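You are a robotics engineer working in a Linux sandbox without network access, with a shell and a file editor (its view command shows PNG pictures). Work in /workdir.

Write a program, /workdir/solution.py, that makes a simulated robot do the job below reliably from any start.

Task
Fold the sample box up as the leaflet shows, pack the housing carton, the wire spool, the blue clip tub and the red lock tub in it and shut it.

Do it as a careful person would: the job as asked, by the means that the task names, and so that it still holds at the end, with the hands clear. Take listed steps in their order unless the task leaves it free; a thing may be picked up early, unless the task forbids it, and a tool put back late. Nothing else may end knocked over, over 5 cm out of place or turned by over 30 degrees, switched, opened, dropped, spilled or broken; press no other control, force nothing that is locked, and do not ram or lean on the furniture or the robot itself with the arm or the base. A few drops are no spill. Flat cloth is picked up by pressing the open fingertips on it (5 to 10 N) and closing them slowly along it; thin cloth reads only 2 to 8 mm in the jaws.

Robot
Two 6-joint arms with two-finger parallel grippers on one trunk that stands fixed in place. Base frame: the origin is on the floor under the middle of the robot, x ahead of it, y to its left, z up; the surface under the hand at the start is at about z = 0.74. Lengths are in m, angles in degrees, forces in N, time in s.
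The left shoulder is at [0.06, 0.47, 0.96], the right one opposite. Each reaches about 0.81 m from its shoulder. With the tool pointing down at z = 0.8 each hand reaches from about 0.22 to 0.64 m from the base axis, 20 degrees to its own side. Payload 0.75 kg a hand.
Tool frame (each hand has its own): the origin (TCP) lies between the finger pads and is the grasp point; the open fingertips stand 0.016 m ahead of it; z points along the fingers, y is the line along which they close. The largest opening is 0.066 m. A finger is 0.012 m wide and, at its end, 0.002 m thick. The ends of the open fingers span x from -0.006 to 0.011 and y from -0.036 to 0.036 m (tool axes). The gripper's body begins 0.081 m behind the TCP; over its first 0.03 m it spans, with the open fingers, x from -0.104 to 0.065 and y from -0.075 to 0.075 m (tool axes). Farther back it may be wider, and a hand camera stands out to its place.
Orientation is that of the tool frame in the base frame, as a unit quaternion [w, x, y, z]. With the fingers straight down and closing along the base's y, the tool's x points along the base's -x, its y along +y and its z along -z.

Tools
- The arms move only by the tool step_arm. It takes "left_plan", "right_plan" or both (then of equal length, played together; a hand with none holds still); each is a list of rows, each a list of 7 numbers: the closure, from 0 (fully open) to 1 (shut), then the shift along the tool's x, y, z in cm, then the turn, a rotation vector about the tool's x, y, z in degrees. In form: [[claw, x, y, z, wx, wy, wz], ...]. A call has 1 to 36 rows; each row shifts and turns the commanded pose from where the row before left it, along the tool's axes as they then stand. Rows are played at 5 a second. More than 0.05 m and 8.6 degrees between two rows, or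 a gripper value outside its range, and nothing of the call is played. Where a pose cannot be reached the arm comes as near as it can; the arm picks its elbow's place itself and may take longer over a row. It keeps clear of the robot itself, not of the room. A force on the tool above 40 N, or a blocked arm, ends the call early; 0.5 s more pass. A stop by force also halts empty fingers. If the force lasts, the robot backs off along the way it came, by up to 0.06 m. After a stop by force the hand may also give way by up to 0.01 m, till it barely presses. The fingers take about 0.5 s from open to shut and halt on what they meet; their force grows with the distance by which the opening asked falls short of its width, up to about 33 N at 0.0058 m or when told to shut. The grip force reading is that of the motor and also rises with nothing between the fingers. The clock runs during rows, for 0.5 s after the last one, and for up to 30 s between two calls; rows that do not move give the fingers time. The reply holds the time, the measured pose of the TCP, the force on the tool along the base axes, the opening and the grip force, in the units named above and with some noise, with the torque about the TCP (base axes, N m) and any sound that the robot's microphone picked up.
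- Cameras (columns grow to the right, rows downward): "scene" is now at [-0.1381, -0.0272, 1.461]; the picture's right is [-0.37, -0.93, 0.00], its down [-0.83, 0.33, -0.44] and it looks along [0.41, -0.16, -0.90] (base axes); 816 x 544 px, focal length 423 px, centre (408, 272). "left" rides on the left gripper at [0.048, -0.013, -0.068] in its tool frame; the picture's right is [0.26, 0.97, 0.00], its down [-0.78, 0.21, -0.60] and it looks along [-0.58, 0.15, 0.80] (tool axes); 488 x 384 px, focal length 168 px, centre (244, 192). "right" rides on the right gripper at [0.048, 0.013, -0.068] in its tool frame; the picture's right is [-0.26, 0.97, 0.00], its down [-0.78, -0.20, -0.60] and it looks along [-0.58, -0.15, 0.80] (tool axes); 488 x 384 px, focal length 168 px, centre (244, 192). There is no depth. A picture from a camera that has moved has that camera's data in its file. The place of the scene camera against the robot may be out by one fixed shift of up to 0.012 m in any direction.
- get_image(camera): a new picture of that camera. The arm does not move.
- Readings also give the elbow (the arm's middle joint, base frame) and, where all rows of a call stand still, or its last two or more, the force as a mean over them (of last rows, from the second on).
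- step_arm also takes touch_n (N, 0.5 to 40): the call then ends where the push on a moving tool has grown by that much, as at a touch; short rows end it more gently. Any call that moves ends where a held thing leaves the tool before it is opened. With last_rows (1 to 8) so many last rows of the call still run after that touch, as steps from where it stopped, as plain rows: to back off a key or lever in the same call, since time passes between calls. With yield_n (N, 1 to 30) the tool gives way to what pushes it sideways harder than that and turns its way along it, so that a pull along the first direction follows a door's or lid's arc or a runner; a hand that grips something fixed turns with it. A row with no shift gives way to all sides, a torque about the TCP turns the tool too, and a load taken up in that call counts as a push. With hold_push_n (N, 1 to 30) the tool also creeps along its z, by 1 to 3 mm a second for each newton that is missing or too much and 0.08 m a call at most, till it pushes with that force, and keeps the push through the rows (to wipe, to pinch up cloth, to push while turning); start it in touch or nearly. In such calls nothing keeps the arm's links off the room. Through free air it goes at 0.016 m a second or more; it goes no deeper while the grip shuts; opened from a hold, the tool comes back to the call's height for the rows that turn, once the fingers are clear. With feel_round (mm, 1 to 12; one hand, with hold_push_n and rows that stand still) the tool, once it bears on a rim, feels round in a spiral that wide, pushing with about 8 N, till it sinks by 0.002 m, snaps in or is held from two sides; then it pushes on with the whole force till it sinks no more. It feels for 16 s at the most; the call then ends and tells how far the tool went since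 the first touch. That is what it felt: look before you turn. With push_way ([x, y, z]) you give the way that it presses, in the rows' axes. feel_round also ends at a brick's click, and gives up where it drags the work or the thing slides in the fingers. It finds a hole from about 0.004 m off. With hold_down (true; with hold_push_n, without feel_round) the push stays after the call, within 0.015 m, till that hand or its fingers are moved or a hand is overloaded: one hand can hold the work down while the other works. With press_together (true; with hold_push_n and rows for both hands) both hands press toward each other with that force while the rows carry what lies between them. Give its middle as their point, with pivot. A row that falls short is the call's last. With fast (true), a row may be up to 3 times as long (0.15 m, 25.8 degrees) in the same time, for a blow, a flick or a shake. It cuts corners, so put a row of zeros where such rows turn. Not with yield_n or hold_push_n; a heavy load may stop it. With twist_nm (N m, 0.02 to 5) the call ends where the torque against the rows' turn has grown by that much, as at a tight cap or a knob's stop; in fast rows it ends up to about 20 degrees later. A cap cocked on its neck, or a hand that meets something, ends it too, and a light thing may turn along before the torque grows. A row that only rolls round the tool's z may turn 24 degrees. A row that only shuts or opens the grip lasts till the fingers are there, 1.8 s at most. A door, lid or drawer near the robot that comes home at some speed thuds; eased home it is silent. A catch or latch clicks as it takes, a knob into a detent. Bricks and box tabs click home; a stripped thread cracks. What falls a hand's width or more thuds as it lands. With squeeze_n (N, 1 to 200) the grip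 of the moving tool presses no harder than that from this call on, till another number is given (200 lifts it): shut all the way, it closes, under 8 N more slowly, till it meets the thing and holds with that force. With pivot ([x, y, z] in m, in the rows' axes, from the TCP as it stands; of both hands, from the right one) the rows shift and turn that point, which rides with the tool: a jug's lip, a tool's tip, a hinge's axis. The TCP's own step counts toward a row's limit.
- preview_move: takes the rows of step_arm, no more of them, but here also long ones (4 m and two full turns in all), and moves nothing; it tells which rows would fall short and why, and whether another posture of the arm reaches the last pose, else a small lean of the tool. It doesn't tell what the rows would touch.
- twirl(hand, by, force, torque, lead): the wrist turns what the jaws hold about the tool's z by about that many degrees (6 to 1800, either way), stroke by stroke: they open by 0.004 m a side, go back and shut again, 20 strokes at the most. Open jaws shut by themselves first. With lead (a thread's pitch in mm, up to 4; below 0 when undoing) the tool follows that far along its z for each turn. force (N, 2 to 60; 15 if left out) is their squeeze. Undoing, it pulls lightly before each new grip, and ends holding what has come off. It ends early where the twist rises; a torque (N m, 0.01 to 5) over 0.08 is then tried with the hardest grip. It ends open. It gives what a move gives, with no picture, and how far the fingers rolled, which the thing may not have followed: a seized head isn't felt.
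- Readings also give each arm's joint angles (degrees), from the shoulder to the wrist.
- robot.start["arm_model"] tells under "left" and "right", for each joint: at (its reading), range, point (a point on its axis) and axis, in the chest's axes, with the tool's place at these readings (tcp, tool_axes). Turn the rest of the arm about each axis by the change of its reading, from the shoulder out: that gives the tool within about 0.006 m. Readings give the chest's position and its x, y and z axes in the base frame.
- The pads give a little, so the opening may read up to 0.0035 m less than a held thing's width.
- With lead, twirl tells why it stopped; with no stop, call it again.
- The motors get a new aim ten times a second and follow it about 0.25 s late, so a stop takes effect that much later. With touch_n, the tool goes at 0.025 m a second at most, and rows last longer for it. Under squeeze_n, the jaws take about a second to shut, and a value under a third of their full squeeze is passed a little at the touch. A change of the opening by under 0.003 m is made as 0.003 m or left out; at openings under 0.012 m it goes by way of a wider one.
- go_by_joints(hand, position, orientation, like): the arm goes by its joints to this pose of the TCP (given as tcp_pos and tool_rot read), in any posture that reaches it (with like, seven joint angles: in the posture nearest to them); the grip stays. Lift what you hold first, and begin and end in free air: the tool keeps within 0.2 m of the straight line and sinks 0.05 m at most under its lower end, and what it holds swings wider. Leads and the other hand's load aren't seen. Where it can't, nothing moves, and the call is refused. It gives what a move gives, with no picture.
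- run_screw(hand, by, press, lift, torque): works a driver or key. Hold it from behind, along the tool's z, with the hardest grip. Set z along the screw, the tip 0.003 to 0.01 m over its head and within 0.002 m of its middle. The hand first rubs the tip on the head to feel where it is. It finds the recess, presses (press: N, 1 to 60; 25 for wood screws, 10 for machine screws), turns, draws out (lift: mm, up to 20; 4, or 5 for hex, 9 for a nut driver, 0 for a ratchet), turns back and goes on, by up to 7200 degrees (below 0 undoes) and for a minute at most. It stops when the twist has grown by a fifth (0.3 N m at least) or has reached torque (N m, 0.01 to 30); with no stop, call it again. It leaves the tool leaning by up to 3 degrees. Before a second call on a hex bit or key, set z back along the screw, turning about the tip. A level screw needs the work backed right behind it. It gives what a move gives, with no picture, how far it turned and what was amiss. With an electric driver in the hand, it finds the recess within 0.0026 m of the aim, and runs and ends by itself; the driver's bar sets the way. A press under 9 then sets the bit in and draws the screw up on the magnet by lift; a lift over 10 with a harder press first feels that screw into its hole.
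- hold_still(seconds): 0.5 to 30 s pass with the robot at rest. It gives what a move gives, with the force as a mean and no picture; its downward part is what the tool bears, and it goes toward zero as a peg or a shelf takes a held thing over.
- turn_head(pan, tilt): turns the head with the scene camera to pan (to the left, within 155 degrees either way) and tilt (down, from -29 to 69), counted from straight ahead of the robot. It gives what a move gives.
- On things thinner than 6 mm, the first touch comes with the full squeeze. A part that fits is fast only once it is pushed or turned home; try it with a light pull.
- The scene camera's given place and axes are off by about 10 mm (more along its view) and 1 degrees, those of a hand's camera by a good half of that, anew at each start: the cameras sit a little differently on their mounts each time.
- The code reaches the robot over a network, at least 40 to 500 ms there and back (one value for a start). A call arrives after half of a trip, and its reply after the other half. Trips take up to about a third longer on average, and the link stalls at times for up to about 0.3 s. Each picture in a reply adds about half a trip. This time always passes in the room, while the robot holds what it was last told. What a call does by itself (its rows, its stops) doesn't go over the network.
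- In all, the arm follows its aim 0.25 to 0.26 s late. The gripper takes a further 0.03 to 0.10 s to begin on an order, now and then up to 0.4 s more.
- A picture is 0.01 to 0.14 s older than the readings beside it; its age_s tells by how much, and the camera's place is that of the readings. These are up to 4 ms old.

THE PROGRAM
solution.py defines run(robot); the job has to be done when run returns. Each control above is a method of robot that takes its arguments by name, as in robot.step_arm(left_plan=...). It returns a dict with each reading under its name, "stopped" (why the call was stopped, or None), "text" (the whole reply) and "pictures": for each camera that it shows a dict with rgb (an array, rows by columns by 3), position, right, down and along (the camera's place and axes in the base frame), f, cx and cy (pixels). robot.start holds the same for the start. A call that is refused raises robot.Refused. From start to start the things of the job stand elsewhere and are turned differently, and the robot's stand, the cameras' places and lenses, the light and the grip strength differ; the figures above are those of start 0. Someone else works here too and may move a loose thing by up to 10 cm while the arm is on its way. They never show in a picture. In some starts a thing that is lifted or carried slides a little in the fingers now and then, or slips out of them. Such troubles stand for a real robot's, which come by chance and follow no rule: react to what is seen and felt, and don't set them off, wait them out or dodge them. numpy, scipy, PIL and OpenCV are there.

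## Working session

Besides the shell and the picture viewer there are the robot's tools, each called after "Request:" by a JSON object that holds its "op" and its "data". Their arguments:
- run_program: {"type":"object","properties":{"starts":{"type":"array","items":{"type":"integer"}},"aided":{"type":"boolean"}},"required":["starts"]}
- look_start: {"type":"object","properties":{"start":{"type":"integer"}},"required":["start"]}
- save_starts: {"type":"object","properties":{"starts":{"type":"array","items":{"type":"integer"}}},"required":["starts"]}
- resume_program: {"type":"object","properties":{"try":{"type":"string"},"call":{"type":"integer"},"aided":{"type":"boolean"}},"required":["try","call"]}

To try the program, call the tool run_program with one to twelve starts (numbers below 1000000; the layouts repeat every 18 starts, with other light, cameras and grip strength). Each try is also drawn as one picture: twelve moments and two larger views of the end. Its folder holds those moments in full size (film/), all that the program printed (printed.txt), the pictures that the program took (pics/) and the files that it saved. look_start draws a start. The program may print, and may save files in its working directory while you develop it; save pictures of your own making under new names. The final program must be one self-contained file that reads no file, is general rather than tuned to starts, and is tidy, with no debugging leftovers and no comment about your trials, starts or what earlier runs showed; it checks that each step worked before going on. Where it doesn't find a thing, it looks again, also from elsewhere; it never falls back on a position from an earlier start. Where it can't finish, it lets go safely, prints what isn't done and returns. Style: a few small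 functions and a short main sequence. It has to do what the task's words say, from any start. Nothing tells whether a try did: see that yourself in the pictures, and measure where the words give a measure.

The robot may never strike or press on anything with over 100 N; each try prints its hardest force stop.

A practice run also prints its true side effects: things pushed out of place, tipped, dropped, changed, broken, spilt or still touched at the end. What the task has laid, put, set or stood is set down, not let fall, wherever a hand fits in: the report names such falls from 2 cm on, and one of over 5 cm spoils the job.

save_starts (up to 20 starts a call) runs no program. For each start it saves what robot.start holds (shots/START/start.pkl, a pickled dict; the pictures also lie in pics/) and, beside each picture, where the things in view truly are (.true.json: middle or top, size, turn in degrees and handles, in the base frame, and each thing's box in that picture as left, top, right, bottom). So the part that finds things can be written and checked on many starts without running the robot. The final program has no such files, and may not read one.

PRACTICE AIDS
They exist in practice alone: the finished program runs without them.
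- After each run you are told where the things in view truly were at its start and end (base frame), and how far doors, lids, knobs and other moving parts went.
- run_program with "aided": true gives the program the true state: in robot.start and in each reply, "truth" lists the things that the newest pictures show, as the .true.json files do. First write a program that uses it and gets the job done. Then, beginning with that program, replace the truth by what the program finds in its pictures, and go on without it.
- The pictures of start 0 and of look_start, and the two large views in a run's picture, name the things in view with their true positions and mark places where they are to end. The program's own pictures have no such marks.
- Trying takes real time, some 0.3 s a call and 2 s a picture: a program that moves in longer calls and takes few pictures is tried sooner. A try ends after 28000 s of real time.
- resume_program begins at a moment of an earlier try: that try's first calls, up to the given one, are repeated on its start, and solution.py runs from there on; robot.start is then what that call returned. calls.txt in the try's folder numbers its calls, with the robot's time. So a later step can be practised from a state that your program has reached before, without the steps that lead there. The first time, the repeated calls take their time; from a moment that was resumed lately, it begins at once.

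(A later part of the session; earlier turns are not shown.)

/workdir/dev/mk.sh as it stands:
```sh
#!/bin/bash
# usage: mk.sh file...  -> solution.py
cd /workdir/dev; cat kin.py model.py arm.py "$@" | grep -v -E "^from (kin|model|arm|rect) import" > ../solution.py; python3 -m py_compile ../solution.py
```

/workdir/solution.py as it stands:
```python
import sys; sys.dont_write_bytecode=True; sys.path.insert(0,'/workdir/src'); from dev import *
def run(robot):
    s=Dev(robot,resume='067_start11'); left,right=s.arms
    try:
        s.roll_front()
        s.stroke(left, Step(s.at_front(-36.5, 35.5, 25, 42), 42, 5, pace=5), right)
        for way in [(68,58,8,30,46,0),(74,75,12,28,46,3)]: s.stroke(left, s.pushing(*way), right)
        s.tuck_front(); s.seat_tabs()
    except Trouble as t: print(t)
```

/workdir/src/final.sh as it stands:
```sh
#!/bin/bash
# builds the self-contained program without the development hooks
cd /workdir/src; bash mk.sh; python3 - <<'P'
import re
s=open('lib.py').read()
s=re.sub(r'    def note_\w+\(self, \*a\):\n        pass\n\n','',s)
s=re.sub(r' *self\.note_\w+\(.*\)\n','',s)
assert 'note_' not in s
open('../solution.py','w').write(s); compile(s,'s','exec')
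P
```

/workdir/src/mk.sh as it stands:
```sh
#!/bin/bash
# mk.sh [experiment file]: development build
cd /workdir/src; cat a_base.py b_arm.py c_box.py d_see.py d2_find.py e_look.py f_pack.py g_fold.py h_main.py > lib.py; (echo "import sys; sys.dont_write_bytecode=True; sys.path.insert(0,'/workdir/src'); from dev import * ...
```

```bash
cd /workdir/src; cat g_fold.py
```

```text
# ---------------------------------------------------------------- folding

FRONT_EARS = ["far front ear", "near front ear"]
BACK_EARS = ["near back ear", "far back ear"]
WINGS = ["far wing", "near wing"]
LID_PARTS = WINGS + ["flap"]


def pinching(panel, reach, along=0.0, camera=1, slant=0.0):
    """The hand taking a panel by its faces, its fingertips `reach` from the hinge."""
    return panel @ shift(reach, along) @ turn(Z, slant) @ turn(Y, 90) @ tip(camera)


def length_of(name):
    return max(x for x, _ in PANELS[name][3])


def sprung(angle):
    """Where a crease comes to rest after a fold to this angle."""
    return max(0.0, 0.56 * (angle - 9))


def between(start, end, count):
    return np.linspace(start, end, count + 1)[1:]


class Folder(Packer):
    """Makes the folds."""

    def expect(self, names, angle):
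        self.box = self.box.bent(**dict.fromkeys(names, angle))

    def holds(self, arm, layers=1):
        need(CARD * layers - 2.3 < arm.opening < 1.5 + 3.6 * layers, f"the {arm.name} hand lost the card")

    def grasp(self, arm, grip, layers=1):
        """Pinch a standing panel; grip gives the hand's pose for the box as last seen."""
        self.jump(arm, grip() @ shift(z=-75))
        self.move(arm, Step(grip() @ shift(z=-60), 40))
        self.glance(arm, slid=4)
        self.move(arm, Step(grip() @ shift(z=-30)), Step(grip(), pace=10), Step(gap=0, rows=4),
                  Step(rows=2))
        self.holds(arm, layers)

    def roll(self, arm, held, start, most, end, rows=25, push=None):
        """Roll a pinched panel over, keep it there so that the crease sets, and bring it back."""
        self.move(arm, *[Step(held(angle), push=push) for angle in sweep(start, most)], Step(rows=rows))
        self.move(arm, *[Step(held(angle)) for angle in sweep(most, end)], Step(push=0))
        self.holds(arm)

    def hold_side(self, arm, name, along):
        def held(camera):
            return pinching(self.box.frame(name, 88), 24, along, camera)

        camera = arm.easiest({c: [held(c)] for c in (1, -1)})
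        self.grasp(arm, lambda: held(camera))

    def carry(self, arm, goal):
        """Move the box that the hand holds."""
        end = goal @ inv(levelled(self.box.pose)) @ arm.aim
        self.move(arm, Step(shift(z=2) @ end, pace=12), Step(end))
        self.box = Box(goal, self.box.angles)

    def slide(self, goal):
        """Press the open fingertips on the blank and drag it."""
        arm = self.right
        spots = [shift(0, y, CARD / 2) @ turn(Z, 90) @ tip() for y in (-45, -200)]
        spot = next((spot for spot in spots if arm.margin(
            [shift(z=90) @ self.box.pose @ spot, self.box.pose @ spot, goal @ spot]) > 7), None)
        need(spot is not None, "the box is out of reach")
        self.jump(arm, shift(z=90) @ self.box.pose @ spot)
        self.move(arm, Step(shift(z=70) @ self.box.pose @ spot, OPEN))
        self.see(arm)
        self.move(arm, Step(self.box.pose @ spot, pace=12), Step(push=9, rows=3),
                  Step(goal @ spot, pace=10), Step(rows=2), Step(push=0, rows=2),
                  Step(shift(z=90) @ goal @ spot))
        self.box = Box(goal, self.box.angles)

    def bring(self, goal):
        """Get the box to where the next folds are made; the flat blank can't be turned."""
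        walls = [name for name in ("near side", "far side") if self.box.angles[name] > 50]
        for _ in range(4):
            if not walls:
                goal = lying(*goal[:2, 3], rotvec(self.box.pose)[2])
            if strides(inv(goal) @ self.box.pose, 20, 8) < 1:
                return
            if walls:
                self.hold_side(self.right, walls[0], 30 if walls[0] == "near side" else -50)
                self.carry(self.right, goal)
                self.release(self.right)
            else:
                self.slide(goal)
            self.take_stock()
        raise Trouble("the box could not be moved")

    # the side walls

    def flip(self, arm, name, along, camera):
        """Pin the crease with one finger, squeeze the panel's edge with the other, roll it up."""
        rest = self.box.angles[name]
        press, most, squeeze, inset, rolls = ((21, 29, 12, 2.5, (3, 10, 18, 30)) if rest < 8 else
                                              (16, 22, 9, 7, between(-3, min(45, 62 - rest), 3)))
        gap = length_of(name) + inset + 6.5

        def hand(x, z, lean, gap):
            crease = self.box.frame(name, 0) @ shift(x, along, z + CARD / 2)
            return crease @ turn(Y, -lean) @ tip(camera, -gap / 2)

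        self.move(arm, Step(hand(-inset, 0, -3.2, gap), gap, pace=9),
                  Step(push=press, on=-camera * gap / 5, rows=2))
        self.move(arm, Step(gap=0), Step(rows=2), squeeze_n=squeeze)
        x, _, z = apply(inv(self.box.frame(name, 0)) @ arm.pose, (0, -camera * arm.opening / 2, 16))
        with suppress(Trouble):
            for lean in rolls:
                press = min(press, most - lean / 4)
                self.move(arm, Step(hand(x, z - CARD / 2, lean, arm.opening), push=press,
                                    on=-0.45 * camera * arm.opening, rows=3))
                press = max(10, press + 25 - arm.force)
                need(arm.opening > length_of(name) * cos(rest) + inset - 12, "the edge slipped")
        arm.gap, gap = arm.opening, min(OPEN, arm.opening + 16)
        self.move(arm, Step(push=4, rows=2),
                  Step(hand(x, 0, lean, gap - 10) @ shift(z=-5), gap - 10, push=0, rows=2),
                  Step(hand(x, 0, lean, gap) @ shift(z=-14), gap, rows=2),
                  Step(hand(x, 50, 0, gap)), squeeze_n=200)
        self.see(arm, maybe(name, sprung(rest + lean + 3)))

    def take_wall(self, arm, name, along, camera):
        """Close the jaws on a slightly raised wall, which stands it up; returns the grip's reach."""
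        angle, length = self.box.angles[name], length_of(name)
        lean = np.clip(43 - angle, 0, 15)
        edge = self.box.frame(name) @ shift(length, along) @ turn(Y, angle + lean)
        depth = min((length * sin(angle) - 1) / cos(lean), (length - 10) * sin(angle + lean), 26)
        gap = depth * cos(angle + lean) / sin(angle + lean) + 16
        around = edge @ shift(6, 0, -depth) @ tip(camera, gap / 2)
        standing = pinching(self.box.frame(name, 90 - lean), length - 1 - depth, along, camera)
        self.move(arm, Step(around @ shift(z=-35), gap), Step(around, pace=8))
        self.move(arm, Step(gap=0), Step(standing, rows=3), Step(push=7, rows=3))
        self.holds(arm)
        return apply(inv(self.box.pose) @ arm.pose, (3.4, 0, 16))[2] / cos(lean)

    def fold_side(self, name, along, camera, goal):
        """Work a side wall up from the table, fold it over and take the box on to the goal by it."""
        arm = self.right
        over = self.box.frame(name, 0) @ shift(25, along, 45 + self.box.angles[name] / 3) @ tip(camera)
        self.jump(arm, shift(z=25) @ over)
        self.move(arm, Step(over, OPEN))
        self.see(arm)
        for _ in range(8):
            if self.box.angles[name] < 26:
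                self.flip(arm, name, along, camera)
        need(self.box.angles[name] >= 26, f"the {name} would not come up")
        reach = self.take_wall(arm, name, along, camera)
        self.roll(arm, lambda angle: pinching(self.box.frame(name, angle), reach, along, camera),
                  75, 136, 80, 40, 3)
        self.expect([name], 78)
        self.carry(arm, goal)
        self.release(arm)
        self.see(arm, maybe(name, 40))
        need(self.box.angles[name] > 58, f"the {name} does not stay up")

    # the ears

    def pin(self, arm, y, lean=0, force=12):
        """Hold the blank down with the fingertips, the hand leaning to its own side."""
        side = np.sign(arm.shoulder[1])
        down = shift(0, y, CARD / 2) @ turn(X, -lean * side) @ tip(-side)
        self.jump(arm, shift(z=110) @ self.box.pose @ down)
        self.move(arm, Step(shift(z=80) @ self.box.pose @ down, 60))
        self.see(arm)
        self.move(arm, Step(self.box.pose @ down, 0, pace=12), Step(push=force, rows=2))

    def unpin(self, arm):
        self.move(arm, Step(push=0), Step(shift(z=100) @ arm.aim))

    def fold_ear(self, arm, name):
        """Pinch an ear from above and roll it well past its place."""
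        side, up = PANELS[name][0], np.sign(PANELS[name][3][0][1])
        reach, most, rest = (40, 160, 90) if name in BACK_EARS else (33, 146, 84)

        def held(angle, camera):
            panel = self.box.bent(**{side: 87}).frame(name, angle)
            return pinching(panel, reach, 24 * up, camera, 90 * up)

        start = self.box.angles[name]
        camera = arm.easiest({c: [held(a, c) for a in (start, 80, most)] for c in (1, -1)})
        self.grasp(arm, lambda: held(start, camera))
        self.roll(arm, lambda angle: held(angle, camera), start, most, rest)
        self.expect([name], rest)
        self.release(arm)
        self.see(arm, maybe(name, 0, 40))
        need(self.box.angles[name] > 58, f"the {name} does not stay folded")

    def fold_ears(self, arm, names, helper, y):
        self.pin(helper, y)
        for name in names:
            if self.box.angles[name] < 58:
                self.fold_ear(arm, name)
        self.unpin(helper)

    # the front wall

    def at_front(self, x, z, lean, gap, along=0):
        """The left hand leaning outward, its inner fingertip placed from the front crease."""
        return self.box.frame("front", 0) @ shift(x, along, z) @ turn(Y, lean) @ tip(1, -gap / 2)

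    def pushing(self, front, top, inner, lean, gap, force, along=0):
        """That fingertip pushing on the inner wall, with the three creases at these angles."""
        wall = self.box.bent(front=front, top=top, inner=inner).frame("inner")
        x, _, z = apply(inv(self.box.frame("front", 0)) @ wall, (26, 0, -3))
        return Step(self.at_front(x, z, lean, gap, along), gap, force * wall[:3, 2], pace=7)

    def lift_front(self):
        """Lift the blank by a side, get a finger under the front wall and bend it up."""
        left, right = self.arms
        self.jump(left, self.at_front(130, 90, 42, 0, 35))
        self.hold_side(right, "near side", 30)
        right.way_back = [right.aim]
        self.move_both({right: [Step(shift(z=60) @ right.aim, pace=8)],
                        left: [Step(self.at_front(125, 10, 42, 0, 35), 0, pace=10)]})
        self.move(left, Step(self.at_front(72, 9, 42, 0, 35), pace=8))
        self.move_both({right: [Step(right.way_back[0], rows=8), Step(push=10, rows=2)],
                        left: [Step(rows=3), self.pushing(20, 4, 4, 42, 0, 1, 35)._replace(rows=6)]})
        self.move(left, *[self.pushing(a, 5, 4, 42, 0, a / 30, 35) for a in (32, 45, 60)], Step(rows=5),
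                  Step(self.at_front(105, 35, 42, 0, 35), push=0, pace=12),
                  Step(self.at_front(135, 60, 42, 0)))
        self.release(right)
        self.see(right, maybe("front", 30))
        need(self.box.angles["front"] > 14, "the front wall would not come up")

    def roll_front(self):
        """Push the front wall up and roll the inner wall over the ears."""
        left, right = self.arms
        if self.box.angles["top"] + self.box.angles["inner"] > 40:
            return self.move(left, Step(self.at_front(60, 66, 40, 60), 60),
                             Step(self.at_front(-42, 66, 40, 60), pace=8),
                             Step(self.at_front(-39, 52, 33, 50), 50, 2, pace=5))
        self.move(left, Step(self.at_front(115, 20, 40, 0), 0, pace=12), self.pushing(22, 1, 1, 40, 0, 0),
                  *[self.pushing(a, 5, 4, 40, 0, a / 30) for a in (35, 50, 65)])
        self.move(left, *[self.pushing(*way) for way in [
            (80, 6, 5, 40, 30, 3), (90, 12, 8, 40, 38, 3), (90, 30, 12, 40, 38, 4)]])
        for way in [(86, 52, 13, 38, 46, 4), (79, 75, 15, 34, 50, 5), (79, 88, 24, 28, 50, 5)]:
            self.stroke(left, self.pushing(*way), right)

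    def tuck_front(self):
        """Pull the inner wall down and pinch it to the front wall."""
        left, right = self.arms
        for *place, gap, down in [(-36.5, 35.5, 25, 42, 5), (-32.5, 25, 12, 36, 7),
                                  (-26.5, 13, 0, 30, 7), (-15.5, 12, 0, 17, 2)]:
            self.stroke(left, Step(self.at_front(*place, gap), gap, down, pace=5), right)
        self.move(left, Step(self.at_front(-7.5, 9, 0, 8), 0, 0, rows=4), Step(rows=3))
        self.holds(left, 3)

    def seat_tabs(self):
        """Wipe one finger down the inner wall, so that its tabs drop into their slots."""
        left, right = self.arms
        outward, left.gap = self.box.pose[:3, 1], left.opening
        wipe = [(25, 4), (21, 8), (18, 11), (15, 7), (13, 3), (12, 0)]
        self.move(left, Step(self.at_front(-8, 10, 0, 22), 22, 4 * outward, rows=3),
                  Step(self.at_front(-9, 29, 0, 22), push=0, pace=6))
        with suppress(Trouble):
            self.move_both({left: [Step(self.at_front(-8, z, 0, 22), push=force * (outward - Z), rows=5)
                                   for z, force in wipe],
                            right: [Step(push=-force * outward - 15 * Z, rows=5) for _, force in wipe]})
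            self.move(left, Step(self.at_front(-15, 14, 0, 22), rows=5))
        self.release(left, 30)

    def fold_front(self):
        """Fold the double front wall and press its tabs into their slots."""
        left, right = self.arms
        if self.box.angles["front"] < 14:
            self.lift_front()
        if self.box.angles["front"] < 80:
            self.jump(left, self.at_front(135, 80, 42, 0))
            self.pin(right, -36, 22, 15)
            self.roll_front()
            self.tuck_front()
            self.seat_tabs()
            self.unpin(right)
            self.park(right)
        self.inspect(left, 20, FRONT_RESTS)
        need(self.box.angles["front"] > 80, "the tabs missed their slots")
        top = self.box.pose @ shift(0, 77, 48.5) @ tip()
        self.move(left, Step(shift(z=25) @ top, 0), Step(top, pace=8), Step(push=22, rows=10),
                  Step(rows=3))
        self.move(left, Step(push=0), Step(shift(z=60) @ top, 60))
        need(self.clicked, "the tabs did not click home")
        self.expect(["front", "top", "inner", "near side", "far side", *FRONT_EARS], 90)

    # the lid

    def see_lid(self):
        self.inspect(self.right, -150, LID_RESTS, *[maybe(name, 0, 45) for name in LID_PARTS])

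    def raise_back(self):
        """Tip the tray forward so that the flap can be pinched, and pull the back wall up by it."""
        left, right = self.arms
        level, grip = self.box, left.aim
        edge = level.pose @ shift(0, 83, -CARD / 2)

        def tipped(angle):
            return edge @ turn(X, -angle) @ inv(edge)

        def flap(tilt, back, lid, camera):
            box = Box(tipped(tilt) @ level.pose, level.angles).bent(back=back, lid=lid)
            return pinching(box.frame("flap"), 16, 0, camera)

        back, lid = level.angles["back"], level.angles["lid"]
        tilt = max(0, 35 - back - lid)
        hanging, raised, upright = (tilt, back - tilt / 6, lid - tilt / 12), (0, 50, 4), (0, 88, 14)
        camera = right.easiest({c: [flap(*way, c) for way in (hanging, raised, upright)]
                                for c in (1, -1)})
        left.way_back = [grip]
        self.move(left, *[Step(tipped(angle) @ grip) for angle in sweep(0, tilt, 4)])
        self.jump(right, flap(*hanging, camera) @ shift(z=-70))
        self.move(right, Step(flap(*hanging, camera) @ shift(z=-30), OPEN),
                  Step(flap(*hanging, camera), pace=10), Step(gap=0, rows=4), Step(rows=2))
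        self.holds(right)
        way = between(hanging, raised, 13)
        self.move_both({left: [Step(tipped(angle) @ grip) for angle, *_ in way] + [Step(push=12, rows=2)],
                        right: [Step(flap(*angles, camera), pace=40) for angles in way]})
        left.way_back = []
        self.move(right, *[Step(flap(*angles, camera)) for angles in between(raised, upright, 11)],
                  Step(rows=10))
        self.holds(right)
        self.move(right, *[Step(flap(*angles, camera)) for angles in between(upright, (0, 42, 8), 11)])
        self.box = self.box.bent(back=36, lid=3)
        self.release(right, 50)
        self.see_lid()
        need(self.box.angles["back"] > 25, "the back wall would not come up")

    def fold_wing(self, name):
        """Pinch a wing from its front end and roll it right over, so that it stays square."""
        arm, up = self.right, np.sign(PANELS[name][3][0][1])

        def held(angle, camera, **angles):
            return pinching(self.box.bent(**angles).frame(name, angle), 31, 121 * up, camera, 74 * up)

        start, back = self.box.angles[name], 47 - self.box.angles["lid"]
        camera = arm.easiest({c: [held(start, c), *[held(a, c, back=back) for a in (70, 165, 90)]]
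                              for c in (1, -1)})
        self.grasp(arm, lambda: held(start, camera))
        self.roll(arm, lambda angle: held(angle, camera, back=back), start, 165, 95, 40)
        self.move(arm, Step(held(90, camera)))
        self.expect([name], 90)
        self.release(arm, 30)
        self.see_lid()
        need(self.box.angles[name] > 78, f"the {name} does not stay folded")

    def fold_flap(self):
        """Pinch the flap, lay the lid back on the table and roll the flap over."""
        arm = self.right

        def held(back, lid, flap, camera):
            return pinching(self.box.bent(back=back, lid=lid).frame("flap", flap), 16, 0, camera)

        def resting():
            return [self.box.angles[name] for name in ("back", "lid", "flap")]

        camera = arm.easiest({c: [held(*resting(), c), held(3, 0, 80, c), held(3, 0, 125, c)]
                              for c in (1, -1)})
        self.grasp(arm, lambda: held(*resting(), camera))
        self.move(arm, *[Step(held(*angles, camera)) for angles in between(resting(), (3, 0, 80), 13)])
        self.roll(arm, lambda angle: held(2, 0, angle, camera), 80, 125, 120, push=3)
        self.move(arm, *[Step(held(*angles, camera)) for angles in between((3, 0, 120), (28, 4, 72), 11)])
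        self.box = self.box.bent(back=14, lid=2, flap=72)
        self.release(arm, 40)
        self.see_lid()
        need(self.box.angles["flap"] > 55, "the flap does not stay folded")

    def swing(self, angle):
        """Turn the tray about the left hand's hold on its front wall."""
        self.move(self.left, Step(push=0))
        self.carry(self.left, levelled(self.box.pose) @ nudge([0, 0, 0, 0, 0, angle], (0, 78, 0)))
        self.move(self.left, Step(push=12, rows=2))

    def fold_lid(self):
        """Raise the back wall and fold the lid's wings and flap, the left hand holding the tray."""
        left, right = self.arms
        self.inspect(left, 20, *[maybe(name, 76) for name in BACK_EARS])
        self.grasp(left, lambda: self.at_front(-3.4, 20, 0, 0), 3)
        if self.box.angles["back"] < 25 and min(self.box.angles[name] for name in WINGS) < 78:
            for name in BACK_EARS:
                if self.box.angles[name] < 82:
                    self.fold_ear(right, name)
            self.raise_back()
        self.move(left, Step(push=12, rows=2))
        if self.box.angles["far wing"] < 78:
            self.fold_wing("far wing")
        angle = np.clip((320 - apply(self.box.pose, (-82, -250, 0))[0]) / 5.7, 0, 15)
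        self.swing(angle)
        self.see_lid()
        if self.box.angles["near wing"] < 78:
            self.fold_wing("near wing")
        if self.box.angles["flap"] < 55:
            self.fold_flap()
        self.swing(-angle)
        self.release(left, 30)

    # shutting

    def poking(self, name, reach, depth, lean, camera=1, **angles):
        """The shut fingers at a panel's outer face, the hand leaning to the box's front."""
        place = apply(self.box.bent(**angles).frame(name), (reach, 0, -depth))
        return pose_of(self.box.pose[:3, :3], place) @ turn(X, -lean) @ turn(Z, 90) @ tip(camera)

    def push_lid(self):
        """The right hand pushes the lid over; the left holds the tray, then guides the flap in."""
        left, right = self.arms

        def behind(back, lid, reach, lean, camera):
            depth = 2.5 + (154.4 - reach) * np.tan(np.radians(max(0, 102 - lean - back - lid)))
            return self.poking("lid", reach, depth, -lean, camera, back=back, lid=lid)

        def lid(leg):
            return [Step(behind(*place, camera), 0) for place in between(*way[leg:leg + 2], 7)]

        def flap(lid, angle, reach):
            return Step(self.poking("flap", reach, 2.5, 45, back=90, lid=lid, flap=angle), 0, 0, pace=8)

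        rest = self.box.angles["lid"]
        way = [(self.box.angles["back"] - 5, rest, 140, 45), (50, rest, 135, 42), (88, 0, 125, 35),
               (90, 20, 100, 30), (90, 44, 55, 22), (90, 68, 55, 20), (90, 79, 55, 20)]
        camera = right.easiest({c: [behind(*place, c) for place in way] for c in (1, -1)})
        anchor, start = self.poking("top", 4, 1.5, 42), behind(*way[0], camera)
        outward = self.box.pose[:3, 1]
        outside = shift(*-45 * outward) @ start
        self.jump(left, shift(z=50) @ anchor)
        self.move(left, Step(gap=0), Step(anchor, pace=10), Step(push=-3 * outward - 14 * Z, rows=3))
        self.jump(right, shift(z=90) @ outside)
        self.move(right, Step(outside, 0, pace=12), Step(start, pace=10), *lid(0), *lid(1), *lid(2), *lid(3))
        self.move(left, Step(push=0, rows=2), flap(68, 55, 60))
        self.move(right, *lid(4))
        self.move(left, flap(68, 50, 24), *[flap(68, angle, 24) for angle in sweep(60, 108)])
        self.move_both({right: lid(5),
                        left: [flap(*place) for place in between((68, 108, 24), (79, 104, 20), 7)]})
        self.move(right, Step(behind(90, 84, 55, 20, camera), push=4, rows=3))
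        self.move(left, flap(79, 30, 50))
        self.move(right, Step(behind(90, 88, 55, 20, camera), rows=4), Step(rows=15), Step(push=0),
                  Step(shift(z=15) @ behind(90, 88, 55, 20, camera), pace=3))
        self.unpin(right)
        self.park(right)

    def shut(self):
        """Shut the lid, press it flush with the front wall and see from behind that it stays so."""
        left, right = self.arms
        self.inspect(left, 20)
        if self.box.angles["back"] + self.box.angles["lid"] < 165:
            self.push_lid()
        seam = self.box.pose @ shift(0, 70, 48.5) @ turn(Z, 90) @ tip()
        self.jump(left, shift(z=70) @ seam)
        self.move(left, Step(shift(z=45) @ seam, 14), Step(seam, pace=5), Step(push=8, rows=3),
                  Step(rows=25), Step(push=0), Step(shift(z=15) @ seam, pace=3), Step(shift(z=70) @ seam, 60))
        self.park()
        self.box = self.box.bent(back=88, lid=92, flap=88)
        self.jump(right, self.box.pose @ shift(50, -130, 150) @ turn(Z, -15) @ turn(X, 55) @ tip(-1))
        self.move(right, Step(gap=OPEN, rows=3))
        self.see(right, LID_RESTS, maybe("flap", 20))
        need(self.box.angles["back"] + self.box.angles["lid"] > 174 and self.box.angles["flap"] > 60,
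             "the lid does not stay shut")
```

```bash
cd /workdir/src; cat h_main.py dev.py; cat ../dev/lg.sh rs.sh
```

```text
# ---------------------------------------------------------------- the job

def stations(start, edge, shoulder):
    """Where the box lies for the far side, the near side and all the rest.

    Each place suits the arms' reach and keeps the creases behind the table's near edge.
    """
    y, farther = np.clip(start[1, 3] + 30, -170, -90), max(0, edge - 263)
    if distance(apply(start, (112, -55, 0)), shoulder) > 540:
        start = lying(max(350, edge + 75), y, rotvec(start)[2])
    sides = {"far side": 70, "near side": 70}
    return [Box(start, sides | {"near side": 0}),
            Box(lying(max(398, edge + 102), y + 10, 0), sides),
            Box(lying(338 + farther, -30 + 0.4 * farther, 0), sides)]


class Job(Folder):
    """Takes the steps in turn, and again where one did not work."""

    def plan(self):
        """Map the table and choose where the box will lie."""
        self.take_stock()
        picture = self.overview()
        things = clearance(shadow(self.box, PLAN, picture.pose[:3, 3])) < 12
        for place in self.places():
            things |= distance(PLAN, place + 12 * unit((place - picture.pose[:3, 3]) * (1, 1, 0))) < 54
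        bare, low = (bare_table(picture, clearance(things) < 40, blur) for blur in (1, 9))
        edge = PLAN[(bare.sum(1) > 20).argmax(), 0, 0]
        self.table = (bare | things) & (PLAN[..., 0] >= edge)
        self.headroom = clearance(~(low | things | (PLAN[..., 0] < edge + 30)))
        self.stations = stations(self.box.pose, edge, self.right.shoulder)

    def recover(self, doubts):
        """Let go, find the box again and see how far the creases in doubt are folded."""
        self.let_go()
        if doubts:
            self.box = Box(levelled(self.search(self.overview()).model.pose), self.box.angles)
            crease = min(doubts[0][0])
            arm = self.left if "front" in crease else self.right
            self.inspect(arm, -150 if crease == "back" else 20, *doubts * 2)

    def attempt(self, step, station=None, *doubts):
        """Do a step with the box at its station and the way clear, in up to six tries."""
        for tries in range(6):
            try:
                if tries:
                    self.recover(doubts)
                if station is not None:
                    self.take_stock()
                    self.clear_way(self.stations[station:])
                    self.bring(self.stations[station].pose)
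                return step()
            except Trouble as trouble:
                print("Trouble:", trouble)
        raise Trouble("too many tries")


def steps(job):
    """The job's steps: what each is for, how it is done, where, and which creases it bends."""
    return [
        ("find the box", lambda: job.calibrate(VIEWS)),
        ("find the parts", job.plan),
        ("fold up the far side", lambda: job.fold_side("far side", -55, -1, job.stations[1].pose),
         0, any_rest("far side")),
        ("fold up the near side", lambda: job.fold_side("near side", 45, 1, job.stations[2].pose),
         1, any_rest("near side")),
        ("measure the box again", lambda: job.calibrate(VIEWS[1:5]), 2),
        ("fold in the front ears", lambda: job.fold_ears(job.left, FRONT_EARS, job.right, -200),
         2, *map(any_rest, FRONT_EARS)),
        ("fold in the back ears", lambda: job.fold_ears(job.right, BACK_EARS, job.left, 160),
         2, *map(any_rest, BACK_EARS)),
        ("fold and lock the front wall", job.fold_front, 2, FRONT_RESTS),
        ("fold the back wall, the wings and the flap", job.fold_lid,
         2, LID_RESTS, *map(any_rest, LID_PARTS)),
        ("pack the parts", job.pack, 2),
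        ("shut the lid", job.shut, 2, LID_RESTS, any_rest("flap")),
    ]


def run(robot):
    job = Job(robot, robot.start)
    robot.turn_head(pan=0, tilt=58)
    to_do = steps(job)
    try:
        while to_do:
            job.attempt(*to_do[0][1:])
            to_do.pop(0)
        print("The box is folded, packed and shut.")
    except Trouble:
        print("Not done:", "; ".join(step[0] for step in to_do))
    job.let_go()
    with suppress(Trouble):
        job.park()
from lib import *
import lib,pickle,sys,os,shutil,glob,traceback,time
NAMES={'right side':'near side','left side':'far side','right front ear':'near front ear','left front ear':'far front ear','right back ear':'near back ear','left back ear':'far back ear','front wall':'front','wall top':'top','inner wall':'inner','back wall':'back','lid':'lid','lid flap':'flap','left lid wing':'far wing','right lid wing':'near wing'}
np.set_printoptions(suppress=True,precision=1,linewidth=200)
def short(n): return ''.join(w[0] for w in n.split()) if ' ' in n else n
fm=lambda v,d=0:','.join(f'{x:.{d}f}' for x in v)
class Link:
    def __init__(s,robot,owner): s.r,s.o,s.Refused=robot,owner,robot.Refused
    def __getattr__(s,k):
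        def f(**a):
            s.o.n+=1; r=getattr(s.r,k)(**a); s.o.learn(r); return r
        return f
class Dev(Job):
    def __init__(s,robot,resume=None):
        s.out=open('out.txt','w'); s.states={}; shutil.copy('/workdir/src/lib.py','lib_copy.txt'); s.scores=[]
        if resume:
            best=None
            for f in glob.glob(f'/workdir/runs/{resume}*/state.pkl'):
                S=pickle.load(open(f,'rb')); t=min(S,key=lambda t:abs(t-robot.start['time'])); e=abs(t-robot.start['time'])
                if best is None or e<best[0]: best=e,S,t
            _,S,t=best; s.states={k:v for k,v in S.items() if k<=t}
            vars(s).update(pickle.loads(S[t])); s.robot=Link(robot,s); s.clicked=getattr(s,'clicked',False); s.shunned=getattr(s,'shunned',[]); s.headroom=getattr(s,'headroom',np.full(PLAN.shape[:2],99,'f4')); s.say('resumed at',t,robot.start['time']); s.shown={}; s.learn(robot.start)
            if 'left_tcp_pos' in robot.start:
                for a in s.arms: a.read(robot.start)
        else:
            s.truth=Box(lying(0,0,0)); s.tilt=0; s.shown={}; s.n=0; s.things={}; s.stage=0; s.learn(robot.start); Job.__init__(s,Link(robot,s),robot.start); s.robot.turn_head(pan=0,tilt=58)
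    def say(s,*a): print(s.n,*a,file=s.out,flush=True)
    def learn(s,r):
        s.truth=Box(s.truth.pose,s.truth.angles); s.time=r.get('time',0) or getattr(s,'time',0); s.aided=bool(r.get('truth')) or getattr(s,'aided',False)
        for x in r.get('truth') or []:
            if x['name']=='sample box': s.truth.pose=lying(x['centre'][0]*1e3,x['centre'][1]*1e3,x['yaw']+180); s.tilt=(round(x['centre'][2]*1e3-741.5),x['tilt'])
            elif x['name'][11:] in NAMES: s.truth.angles[NAMES[x['name'][11:]]]=x['now']
            else: s.things[x['name']]=x
    def save(s):
        s.states[s.time]=pickle.dumps({k:v for k,v in vars(s).items() if k not in('out','states','robot','brightest','table')}|{'brightest':{}}|({'table':s.table} if hasattr(s,'table') else {}))
    def flush(s): pickle.dump(s.states,open('state.pkl','wb'))
    def jump(s,a,p):
        try: Job.jump(s,a,p); s.save()
        finally: s.changes('jump '+a.name[0])
    def changes(s,tag=None):
        b=s.truth; now={short(k):round(v) for k,v in b.angles.items()}; now['@']=fm([*b.pose[:2,3],rotvec(b.pose)[2]])+(str(s.tilt) if s.tilt and (abs(s.tilt[0])>1 or s.tilt[1]) else '')
        for k in PARTS:
            if k in s.things: t=s.things[k]; now[short(k)+'@']=fm(np.array(t['centre'])*1e3-[0,0,751])+(f" tilt{t['tilt']}" if t.get('tilt') else '')
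        d=' '.join(f'{k}={v}' for k,v in now.items() if (v!=s.shown.get(k) if '@' in k else abs(v-s.shown.get(k,0))>1) and not s.shown.update({k:v}))
        if tag and d: s.say(tag,d)
        return d
    def move_both(s,plans,**k):
        try: Job.move_both(s,plans,**k); s.save()
        finally:
            f=sys._getframe(1)
            while f.f_code.co_name in('move','move_both','stroke'): f=f.f_back
            for a in plans: s.note(f.f_code.co_name,a)
    def picture(s,arm):
        p=Job.picture(s,arm); os.makedirs('d',exist_ok=True); pickle.dump(dict(pose=p.pose,tool=arm.pose,gains=s.gains[arm.name],box=s.box,truth=s.truth,tilt=s.tilt,gap=arm.opening,things=s.things,parts=s.parts),open(f'd/{s.n:03d}_{arm.name}.pkl','wb')); return p
    def note_fit(s,arm,picture,fit):
        m=fit.model; who=arm.name[0] if arm else 'scene'
        if not isinstance(m,Box): s.say('fingers',f's{fit.support:.2f}',fm(twist_of(m.pose),1))
        elif s.aided:
            d=inv(s.truth.pose)@m.pose; s.say('fit',who,f's{fit.support:.2f}',fm(d[:3,3],1),fm(rotvec(d),1),*[f'{short(k)}={v:.0f}/{s.truth.angles[k]:.0f}' for k,v in m.angles.items() if abs(v-s.truth.angles[k])>4])
        else: s.say('fit',who,f's{fit.support:.2f}',fm([*m.pose[:3,3],rotvec(m.pose)[2]]),*[f'{short(k)}={v:.0f}' for k,v in m.angles.items() if v>2])
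    def note_part(s,name,pose):
        t=s.things.get(name); s.say('part',short(name),f's{SC[-1]:.2f}',None if pose is None else fm(pose[:2,3]-(np.array(t['centre'][:2])*1e3 if t else 0),1),f"y{(rotvec(pose)[2]-t['yaw']+90)%180-90:.0f}" if t and pose is not None and 'carton' in name else '')
    def pick(s,arm,name,goal,leans):
        s.say('pick',arm.name[0],short(name),fm(s.parts[name][:2,3]),'->',fm(goal[:2,3])); p,h=Job.pick(s,arm,name,goal,leans); s.say('lean',fm(np.degrees(np.arcsin(h[:2,2])))); return p,h
    def note(s,tag,a):
        Bi=inv(s.truth.pose if s.aided else s.box.pose); p=apply(Bi@a.pose,(3.4,0,16)); e=p-apply(Bi@a.aim,(3.4,0,16))
        ex=[l for l in s.reply['text'].split('\n') if any(w in l for w in('sound','click','thud','hear','stopped in','out of reach'))]
        r=Bi[:3,:3]@rotvec(a.pose@inv(a.aim))
        s.say(tag[:8],a.name[0],fm(p),'e',fm(e),*(['r',fm(r)] if np.abs(r).max()>1.5 else []),f'g{a.opening:.0f}/{a.grip:.0f} F{np.linalg.norm(s.reply[a.name+"_contact_force"]):.0f}',s.changes(),*[x[:70] for x in ex])
    def let_go(s): s.say('LET GO'); Job.let_go(s)
    def go(s,until=99,tries=4):
        S=steps(s)
        def loud(*a):
            tb=traceback.extract_tb(sys.exc_info()[2]); s.say('TROUBLE',*a[1:],'<'.join(f.name for f in tb[::-1][1:5])); print(s.n,S[s.stage][0],':',*a[1:]); s.troubles+=1
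            if s.troubles>=tries: raise SystemError('enough')
        lib.print=loud; s.troubles=0
        try:
            while s.stage<min(until,len(S)):
                s.say('=====',s.stage,S[s.stage][0],round(s.time)); s.save(); s.attempt(*S[s.stage][1:]); s.stage+=1; s.flush()
                if s.stage in(1,5):
                    for a in s.arms: s.say(a.name,np.degrees(a.offset),twist_of(a.mount@inv(a.given_mount),a.mount[:3,3]))
                if s.stage==2: s.say('stations',*[fm(b.pose[:2,3]) for b in s.stations])
            s.let_go(); s.park(); print('done',s.stage,round(s.time))
        except (Trouble,SystemError) as e: print('failed',s.stage,e)
        finally: s.flush(); s.changes('end')
SC=[0]
def match_part(*a,f=lib.match_part):
    r=f(*a); SC.append(r[0]); return r
lib.match_part=match_part
def run(robot): Dev(robot).go(tries=3)
#!/bin/bash
# lg.sh RUN from to
awk -v a=${2:-0} -v b=${3:-9999} '$1>=a && $1<=b' /workdir/runs/$1*/out.txt | cut -c1-190
#!/bin/bash
# rs.sh RUN [until] [tries]: solution.py goes on from a saved state
echo "def run(robot): Dev(robot,resume='$1').go(until=${2:-99},tries=${3:-3})" > /tmp/rs.py; bash /workdir/src/mk.sh /tmp/rs.py
```

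```bash
cd /workdir/src; bash final.sh; cd ..; wc solution.py; grep -n "note_\|truth" solution.py; awk 'length>100' solution.py | wc -l; mkdir -p keep; cp solution.py keep/v1.py
```

```text
 1698  9567 80189 solution.py
38
```

Request:
{"op": "run_program", "data": {"starts": [22]}}

```text
start 22: the program ran to its end; ended at 976 s after 437 calls; force stops 2, the hardest at 40 N; side effects: none; picture: runs/069_start22/film.png
truly, at the start (base frame, m): sample box middle [0.421, -0.126, 0.741], turned 159.0 degrees; housing carton middle [0.322, 0.191, 0.751], turned 9.0 degrees; sample box inside top [0.42, -0.128, 0.743], turned 159.0 degrees; wire spool middle [0.37, 0.294, 0.751], turned -61.0 degrees; blue clip tub middle [0.543, 0.116, 0.751], turned 141.0 degrees; red lock tub middle [0.508, 0.218, 0.751], turned 77.0 degrees; black lead plug middle [0.467, 0.356, 0.746], turned -90.0 degrees; black test lead middle [0.348, 0.379, 0.743]; black lead plug middle [0.467, 0.402, 0.746], turned -90.0 degrees; sample box right side middle [0.318, -0.086, 0.741], turned to 0.0 degrees (shut 90.0, open 0.0); red lead plug middle [0.467, 0.454, 0.746], turned -90.0 degrees; sample box right back ear middle [0.28, -0.184, 0.741], turned to 0.0 degrees (shut 90.0, open 0.0); sample box right front ear middle [0.358, 0.014, 0.741], turned to -0.0 degrees (shut 90.0, open 0.0); sample box inner wall middle [0.479, 0.021, 0.741], turned to 0.0 degrees (shut 90.0, open 0.0); red test lead middle [0.348, 0.477, 0.743]; red lead plug middle [0.467, 0.5, 0.746], turned -90.0 degrees
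truly, at the end (base frame, m): sample box middle [0.334, -0.032, 0.741], turned 177.0 degrees; housing carton middle [0.303, 0.001, 0.754], turned -93.0 degrees; sample box inside top [0.334, -0.033, 0.743], turned 177.0 degrees; wire spool middle [0.367, 0.0, 0.754], turned -144.0 degrees; blue clip tub middle [0.363, -0.066, 0.754], turned 84.0 degrees; red lock tub middle [0.298, -0.063, 0.754], turned 13.0 degrees; black test lead middle [0.348, 0.379, 0.743]; red test lead middle [0.348, 0.477, 0.743]; orange t-shirt middle [0.411, -0.599, 0.77], its own corners (two of the hem, then the upper outer ends) [[0.357, -0.617, 0.741], [0.369, -0.554, 0.741], [0.398, -0.503, 0.741], [0.457, -0.621, 0.745]], the middle of its top edge [0.4, -0.546, 0.771], 21% lying open; black lead plug middle [0.467, 0.402, 0.746], turned -90.0 degrees; red lead plug middle [0.467, 0.454, 0.746], turned -90.0 degrees; black lead plug middle [0.467, 0.356, 0.746], turned -90.0 degrees; red lead plug middle [0.467, 0.5, 0.746], turned -90.0 degrees; green lead plug middle [0.467, 0.552, 0.746], turned -90.0 degrees; sample box right back ear middle [0.27, -0.107, 0.765], turned to 89.4 degrees (shut 90.0, open 0.0); sample box back wall middle [0.33, -0.114, 0.765], turned to 87.3 degrees (shut 90.0, open 0.0)
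truly, parts that move: sample box right side turns from 90 (shut) to 0 (open) degrees: 0 at the start, 0 to 136 on the way, 89.2 at the end; sample box right back ear turns from 90 (shut) to 0 (open) degrees: 0 at the start, -2.1 to 156.9 on the way, 89.4 at the end; sample box right front ear turns from 90 (shut) to 0 (open) degrees: -0 at the start, -2.1 to 145.9 on the way, 89.6 at the end; sample box inner wall turns from 90 (shut) to 0 (open) degrees: 0 at the start, 0 to 108.3 on the way, 89.8 at the end; sample box back wall turns from 90 (shut) to 0 (open) degrees: -0 at the start, -2.1 to 90.5 on the way, 87.3 at the end; sample box front wall turns from 90 (shut) to 0 (open) degrees: -0 at the start, -3.1 to 93.5 on the way, 89.4 at the end; sample box wall top turns from 90 (shut) to 0 (open) degrees: -0 at the start, -0.3 to 98.4 on the way, 89.3 at the end; sample box right lid wing turns from 90 (shut) to 0 (open) degrees: 0 at the start, 0 to 148.2 on the way, 87.9 at the end
Trouble: a hand fell short
Trouble: a hand fell short
Trouble: stopped in row 14 (right hand): the force on the tool passed its limit at 40 N (the readings are from after the stop); the commanded pose is now the measured one
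Trouble: stopped in row 12 (right hand): the force on the tool passed its limit at 40 N (the readings are from after the stop); the commanded pose is now the measured one
The box is folded, packed and shut.
```

View /workdir/runs/069_start22/film.png

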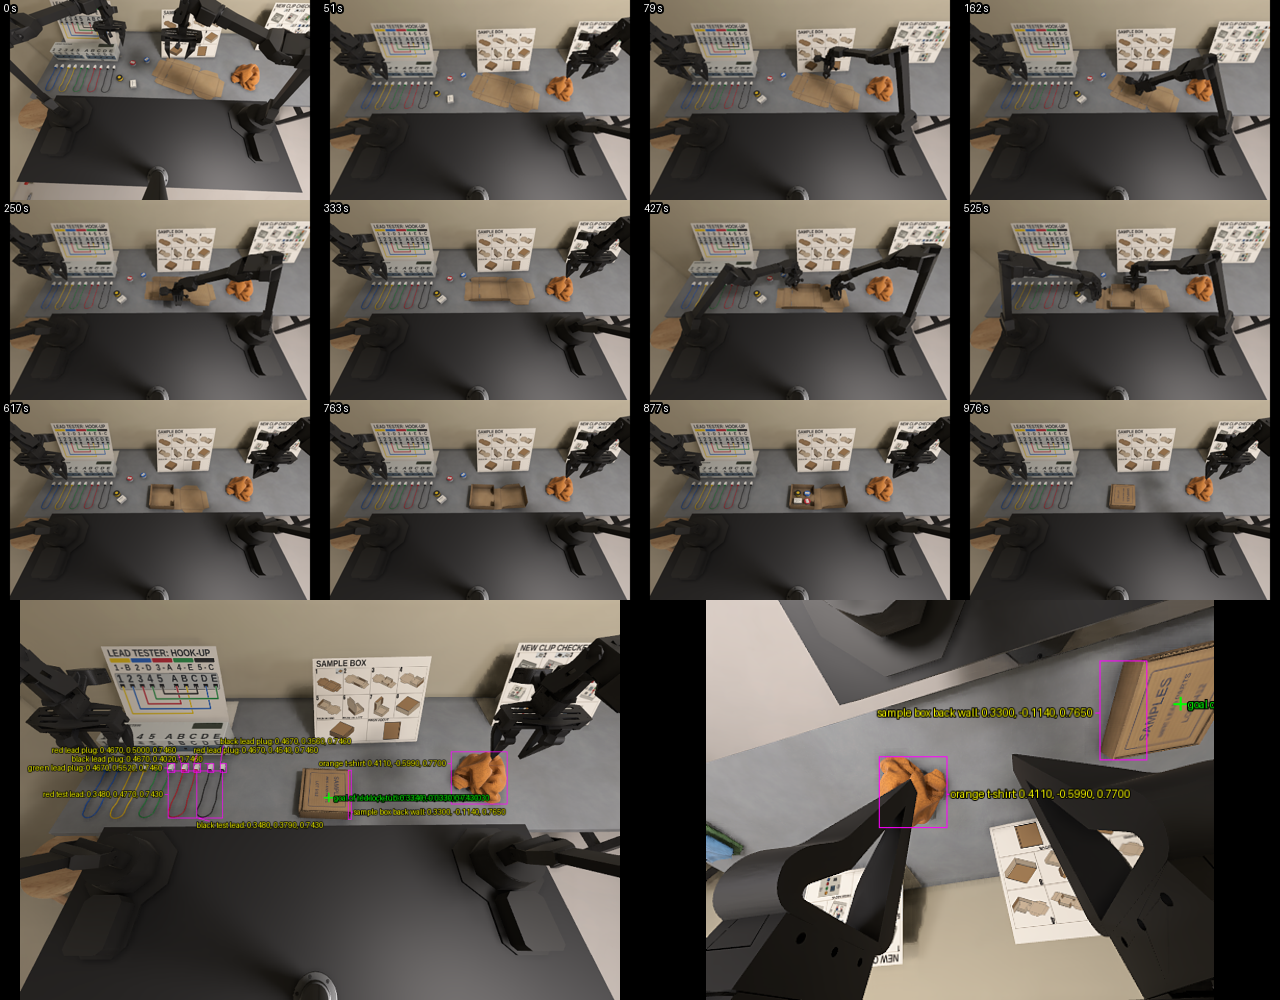

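```bash
cd /workdir/runs/069_start22; ls; grep -n -i "stopped\|reach" calls.txt | cut -c1-260 | head -20; head -5 calls.txt | cut -c1-300
```

```text
calls.txt
film
film.png
pics
printed.txt
solution.py
1 1.3 s turn_head
2 3.1 s go_by_joints
3 5.0 s go_by_joints
4 5.1 s get_image
5 9.6 s go_by_joints
```

```bash
cd /workdir/runs/069_start22; cat printed.txt | head; sed -n 40,140p calls.txt | awk '{printf "%s:%s:%s ", $1,$2,substr($4,1,4)}'; echo; cat /tmp/x.py
```

```text
Trouble: a hand fell short
Trouble: a hand fell short
Trouble: stopped in row 14 (right hand): the force on the tool passed its limit at 40 N (the readings are from after the stop); the commanded pose is now the measured one
Trouble: stopped in row 12 (right hand): the force on the tool passed its limit at 40 N (the readings are from after the stop); the commanded pose is now the measured one
The box is folded, packed and shut.
40:68.3:step 41:70.2:step 42:73.7:step 43:75.5:go_b 44:77.8:go_b 45:78.8:step 46:78.9:get_ 47:81.3:step 48:87.4:step 49:89.2:step 50:91.0:step 51:92.5:step 52:94.3:step 53:97.1:step 54:97.3:get_ 55:99.7:step 56:105.8:step 57:107.5:step 58:109.3:step 59:111.1:step 60:113.0:step 61:116.0:step 62:116.2:get_ 63:118.6:step 64:124.7:step 65:126.0:step 66:127.8:step 67:129.1:step 68:132.6:step 69:132.7:get_ 70:135.1:step 71:141.2:step 72:143.5:step 73:145.7:step 74:145.9:get_ 75:148.3:step 76:150.6:step 77:158.5:step 78:162.3:step 79:165.4:step 80:167.5:step 81:170.3:step 82:170.4:get_ 83:173.2:go_b 84:173.3:get_ 85:176.8:go_b 86:177.8:step 87:178.0:get_ 88:180.4:step 89:186.9:step 90:188.7:step 91:190.6:step 92:192.4:step 93:193.8:step 94:196.7:step 95:196.8:get_ 96:199.3:step 97:205.4:step 98:206.6:step 99:208.4:step 100:210.1:step 101:213.6:step 102:213.7:get_ 103:216.2:step 104:222.2:step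 105:224.1:step 106:225.8:step 107:227.6:step 108:230.9:step 109:231.0:get_ 110:233.3:step 111:235.6:step 112:243.5:step 113:247.4:step 114:250.5:step 115:252.1:step 116:255.2:step 117:257.0:step 118:258.9:go_b 119:259.0:get_ 120:261.8:go_b 121:261.9:get_ 122:265.0:go_b 123:265.2:get_ 124:268.6:go_b 125:269.5:step 126:269.6:get_ 127:273.3:step 128:275.1:step 129:278.0:step 130:279.9:go_b 131:280.1:get_ 132:283.0:go_b 133:284.0:step 134:284.2:get_ 135:286.4:step 136:288.6:step 137:296.5:step 138:300.8:step 139:303.8:step 140:305.5:step 
def run(robot): Dev(robot).go(tries=5)
```

```bash
cd /workdir; bash src/mk.sh /tmp/x.py; cat solution.py
```

```text
import sys; sys.dont_write_bytecode=True; sys.path.insert(0,'/workdir/src'); from dev import *
def run(robot): Dev(robot).go(tries=5)
```

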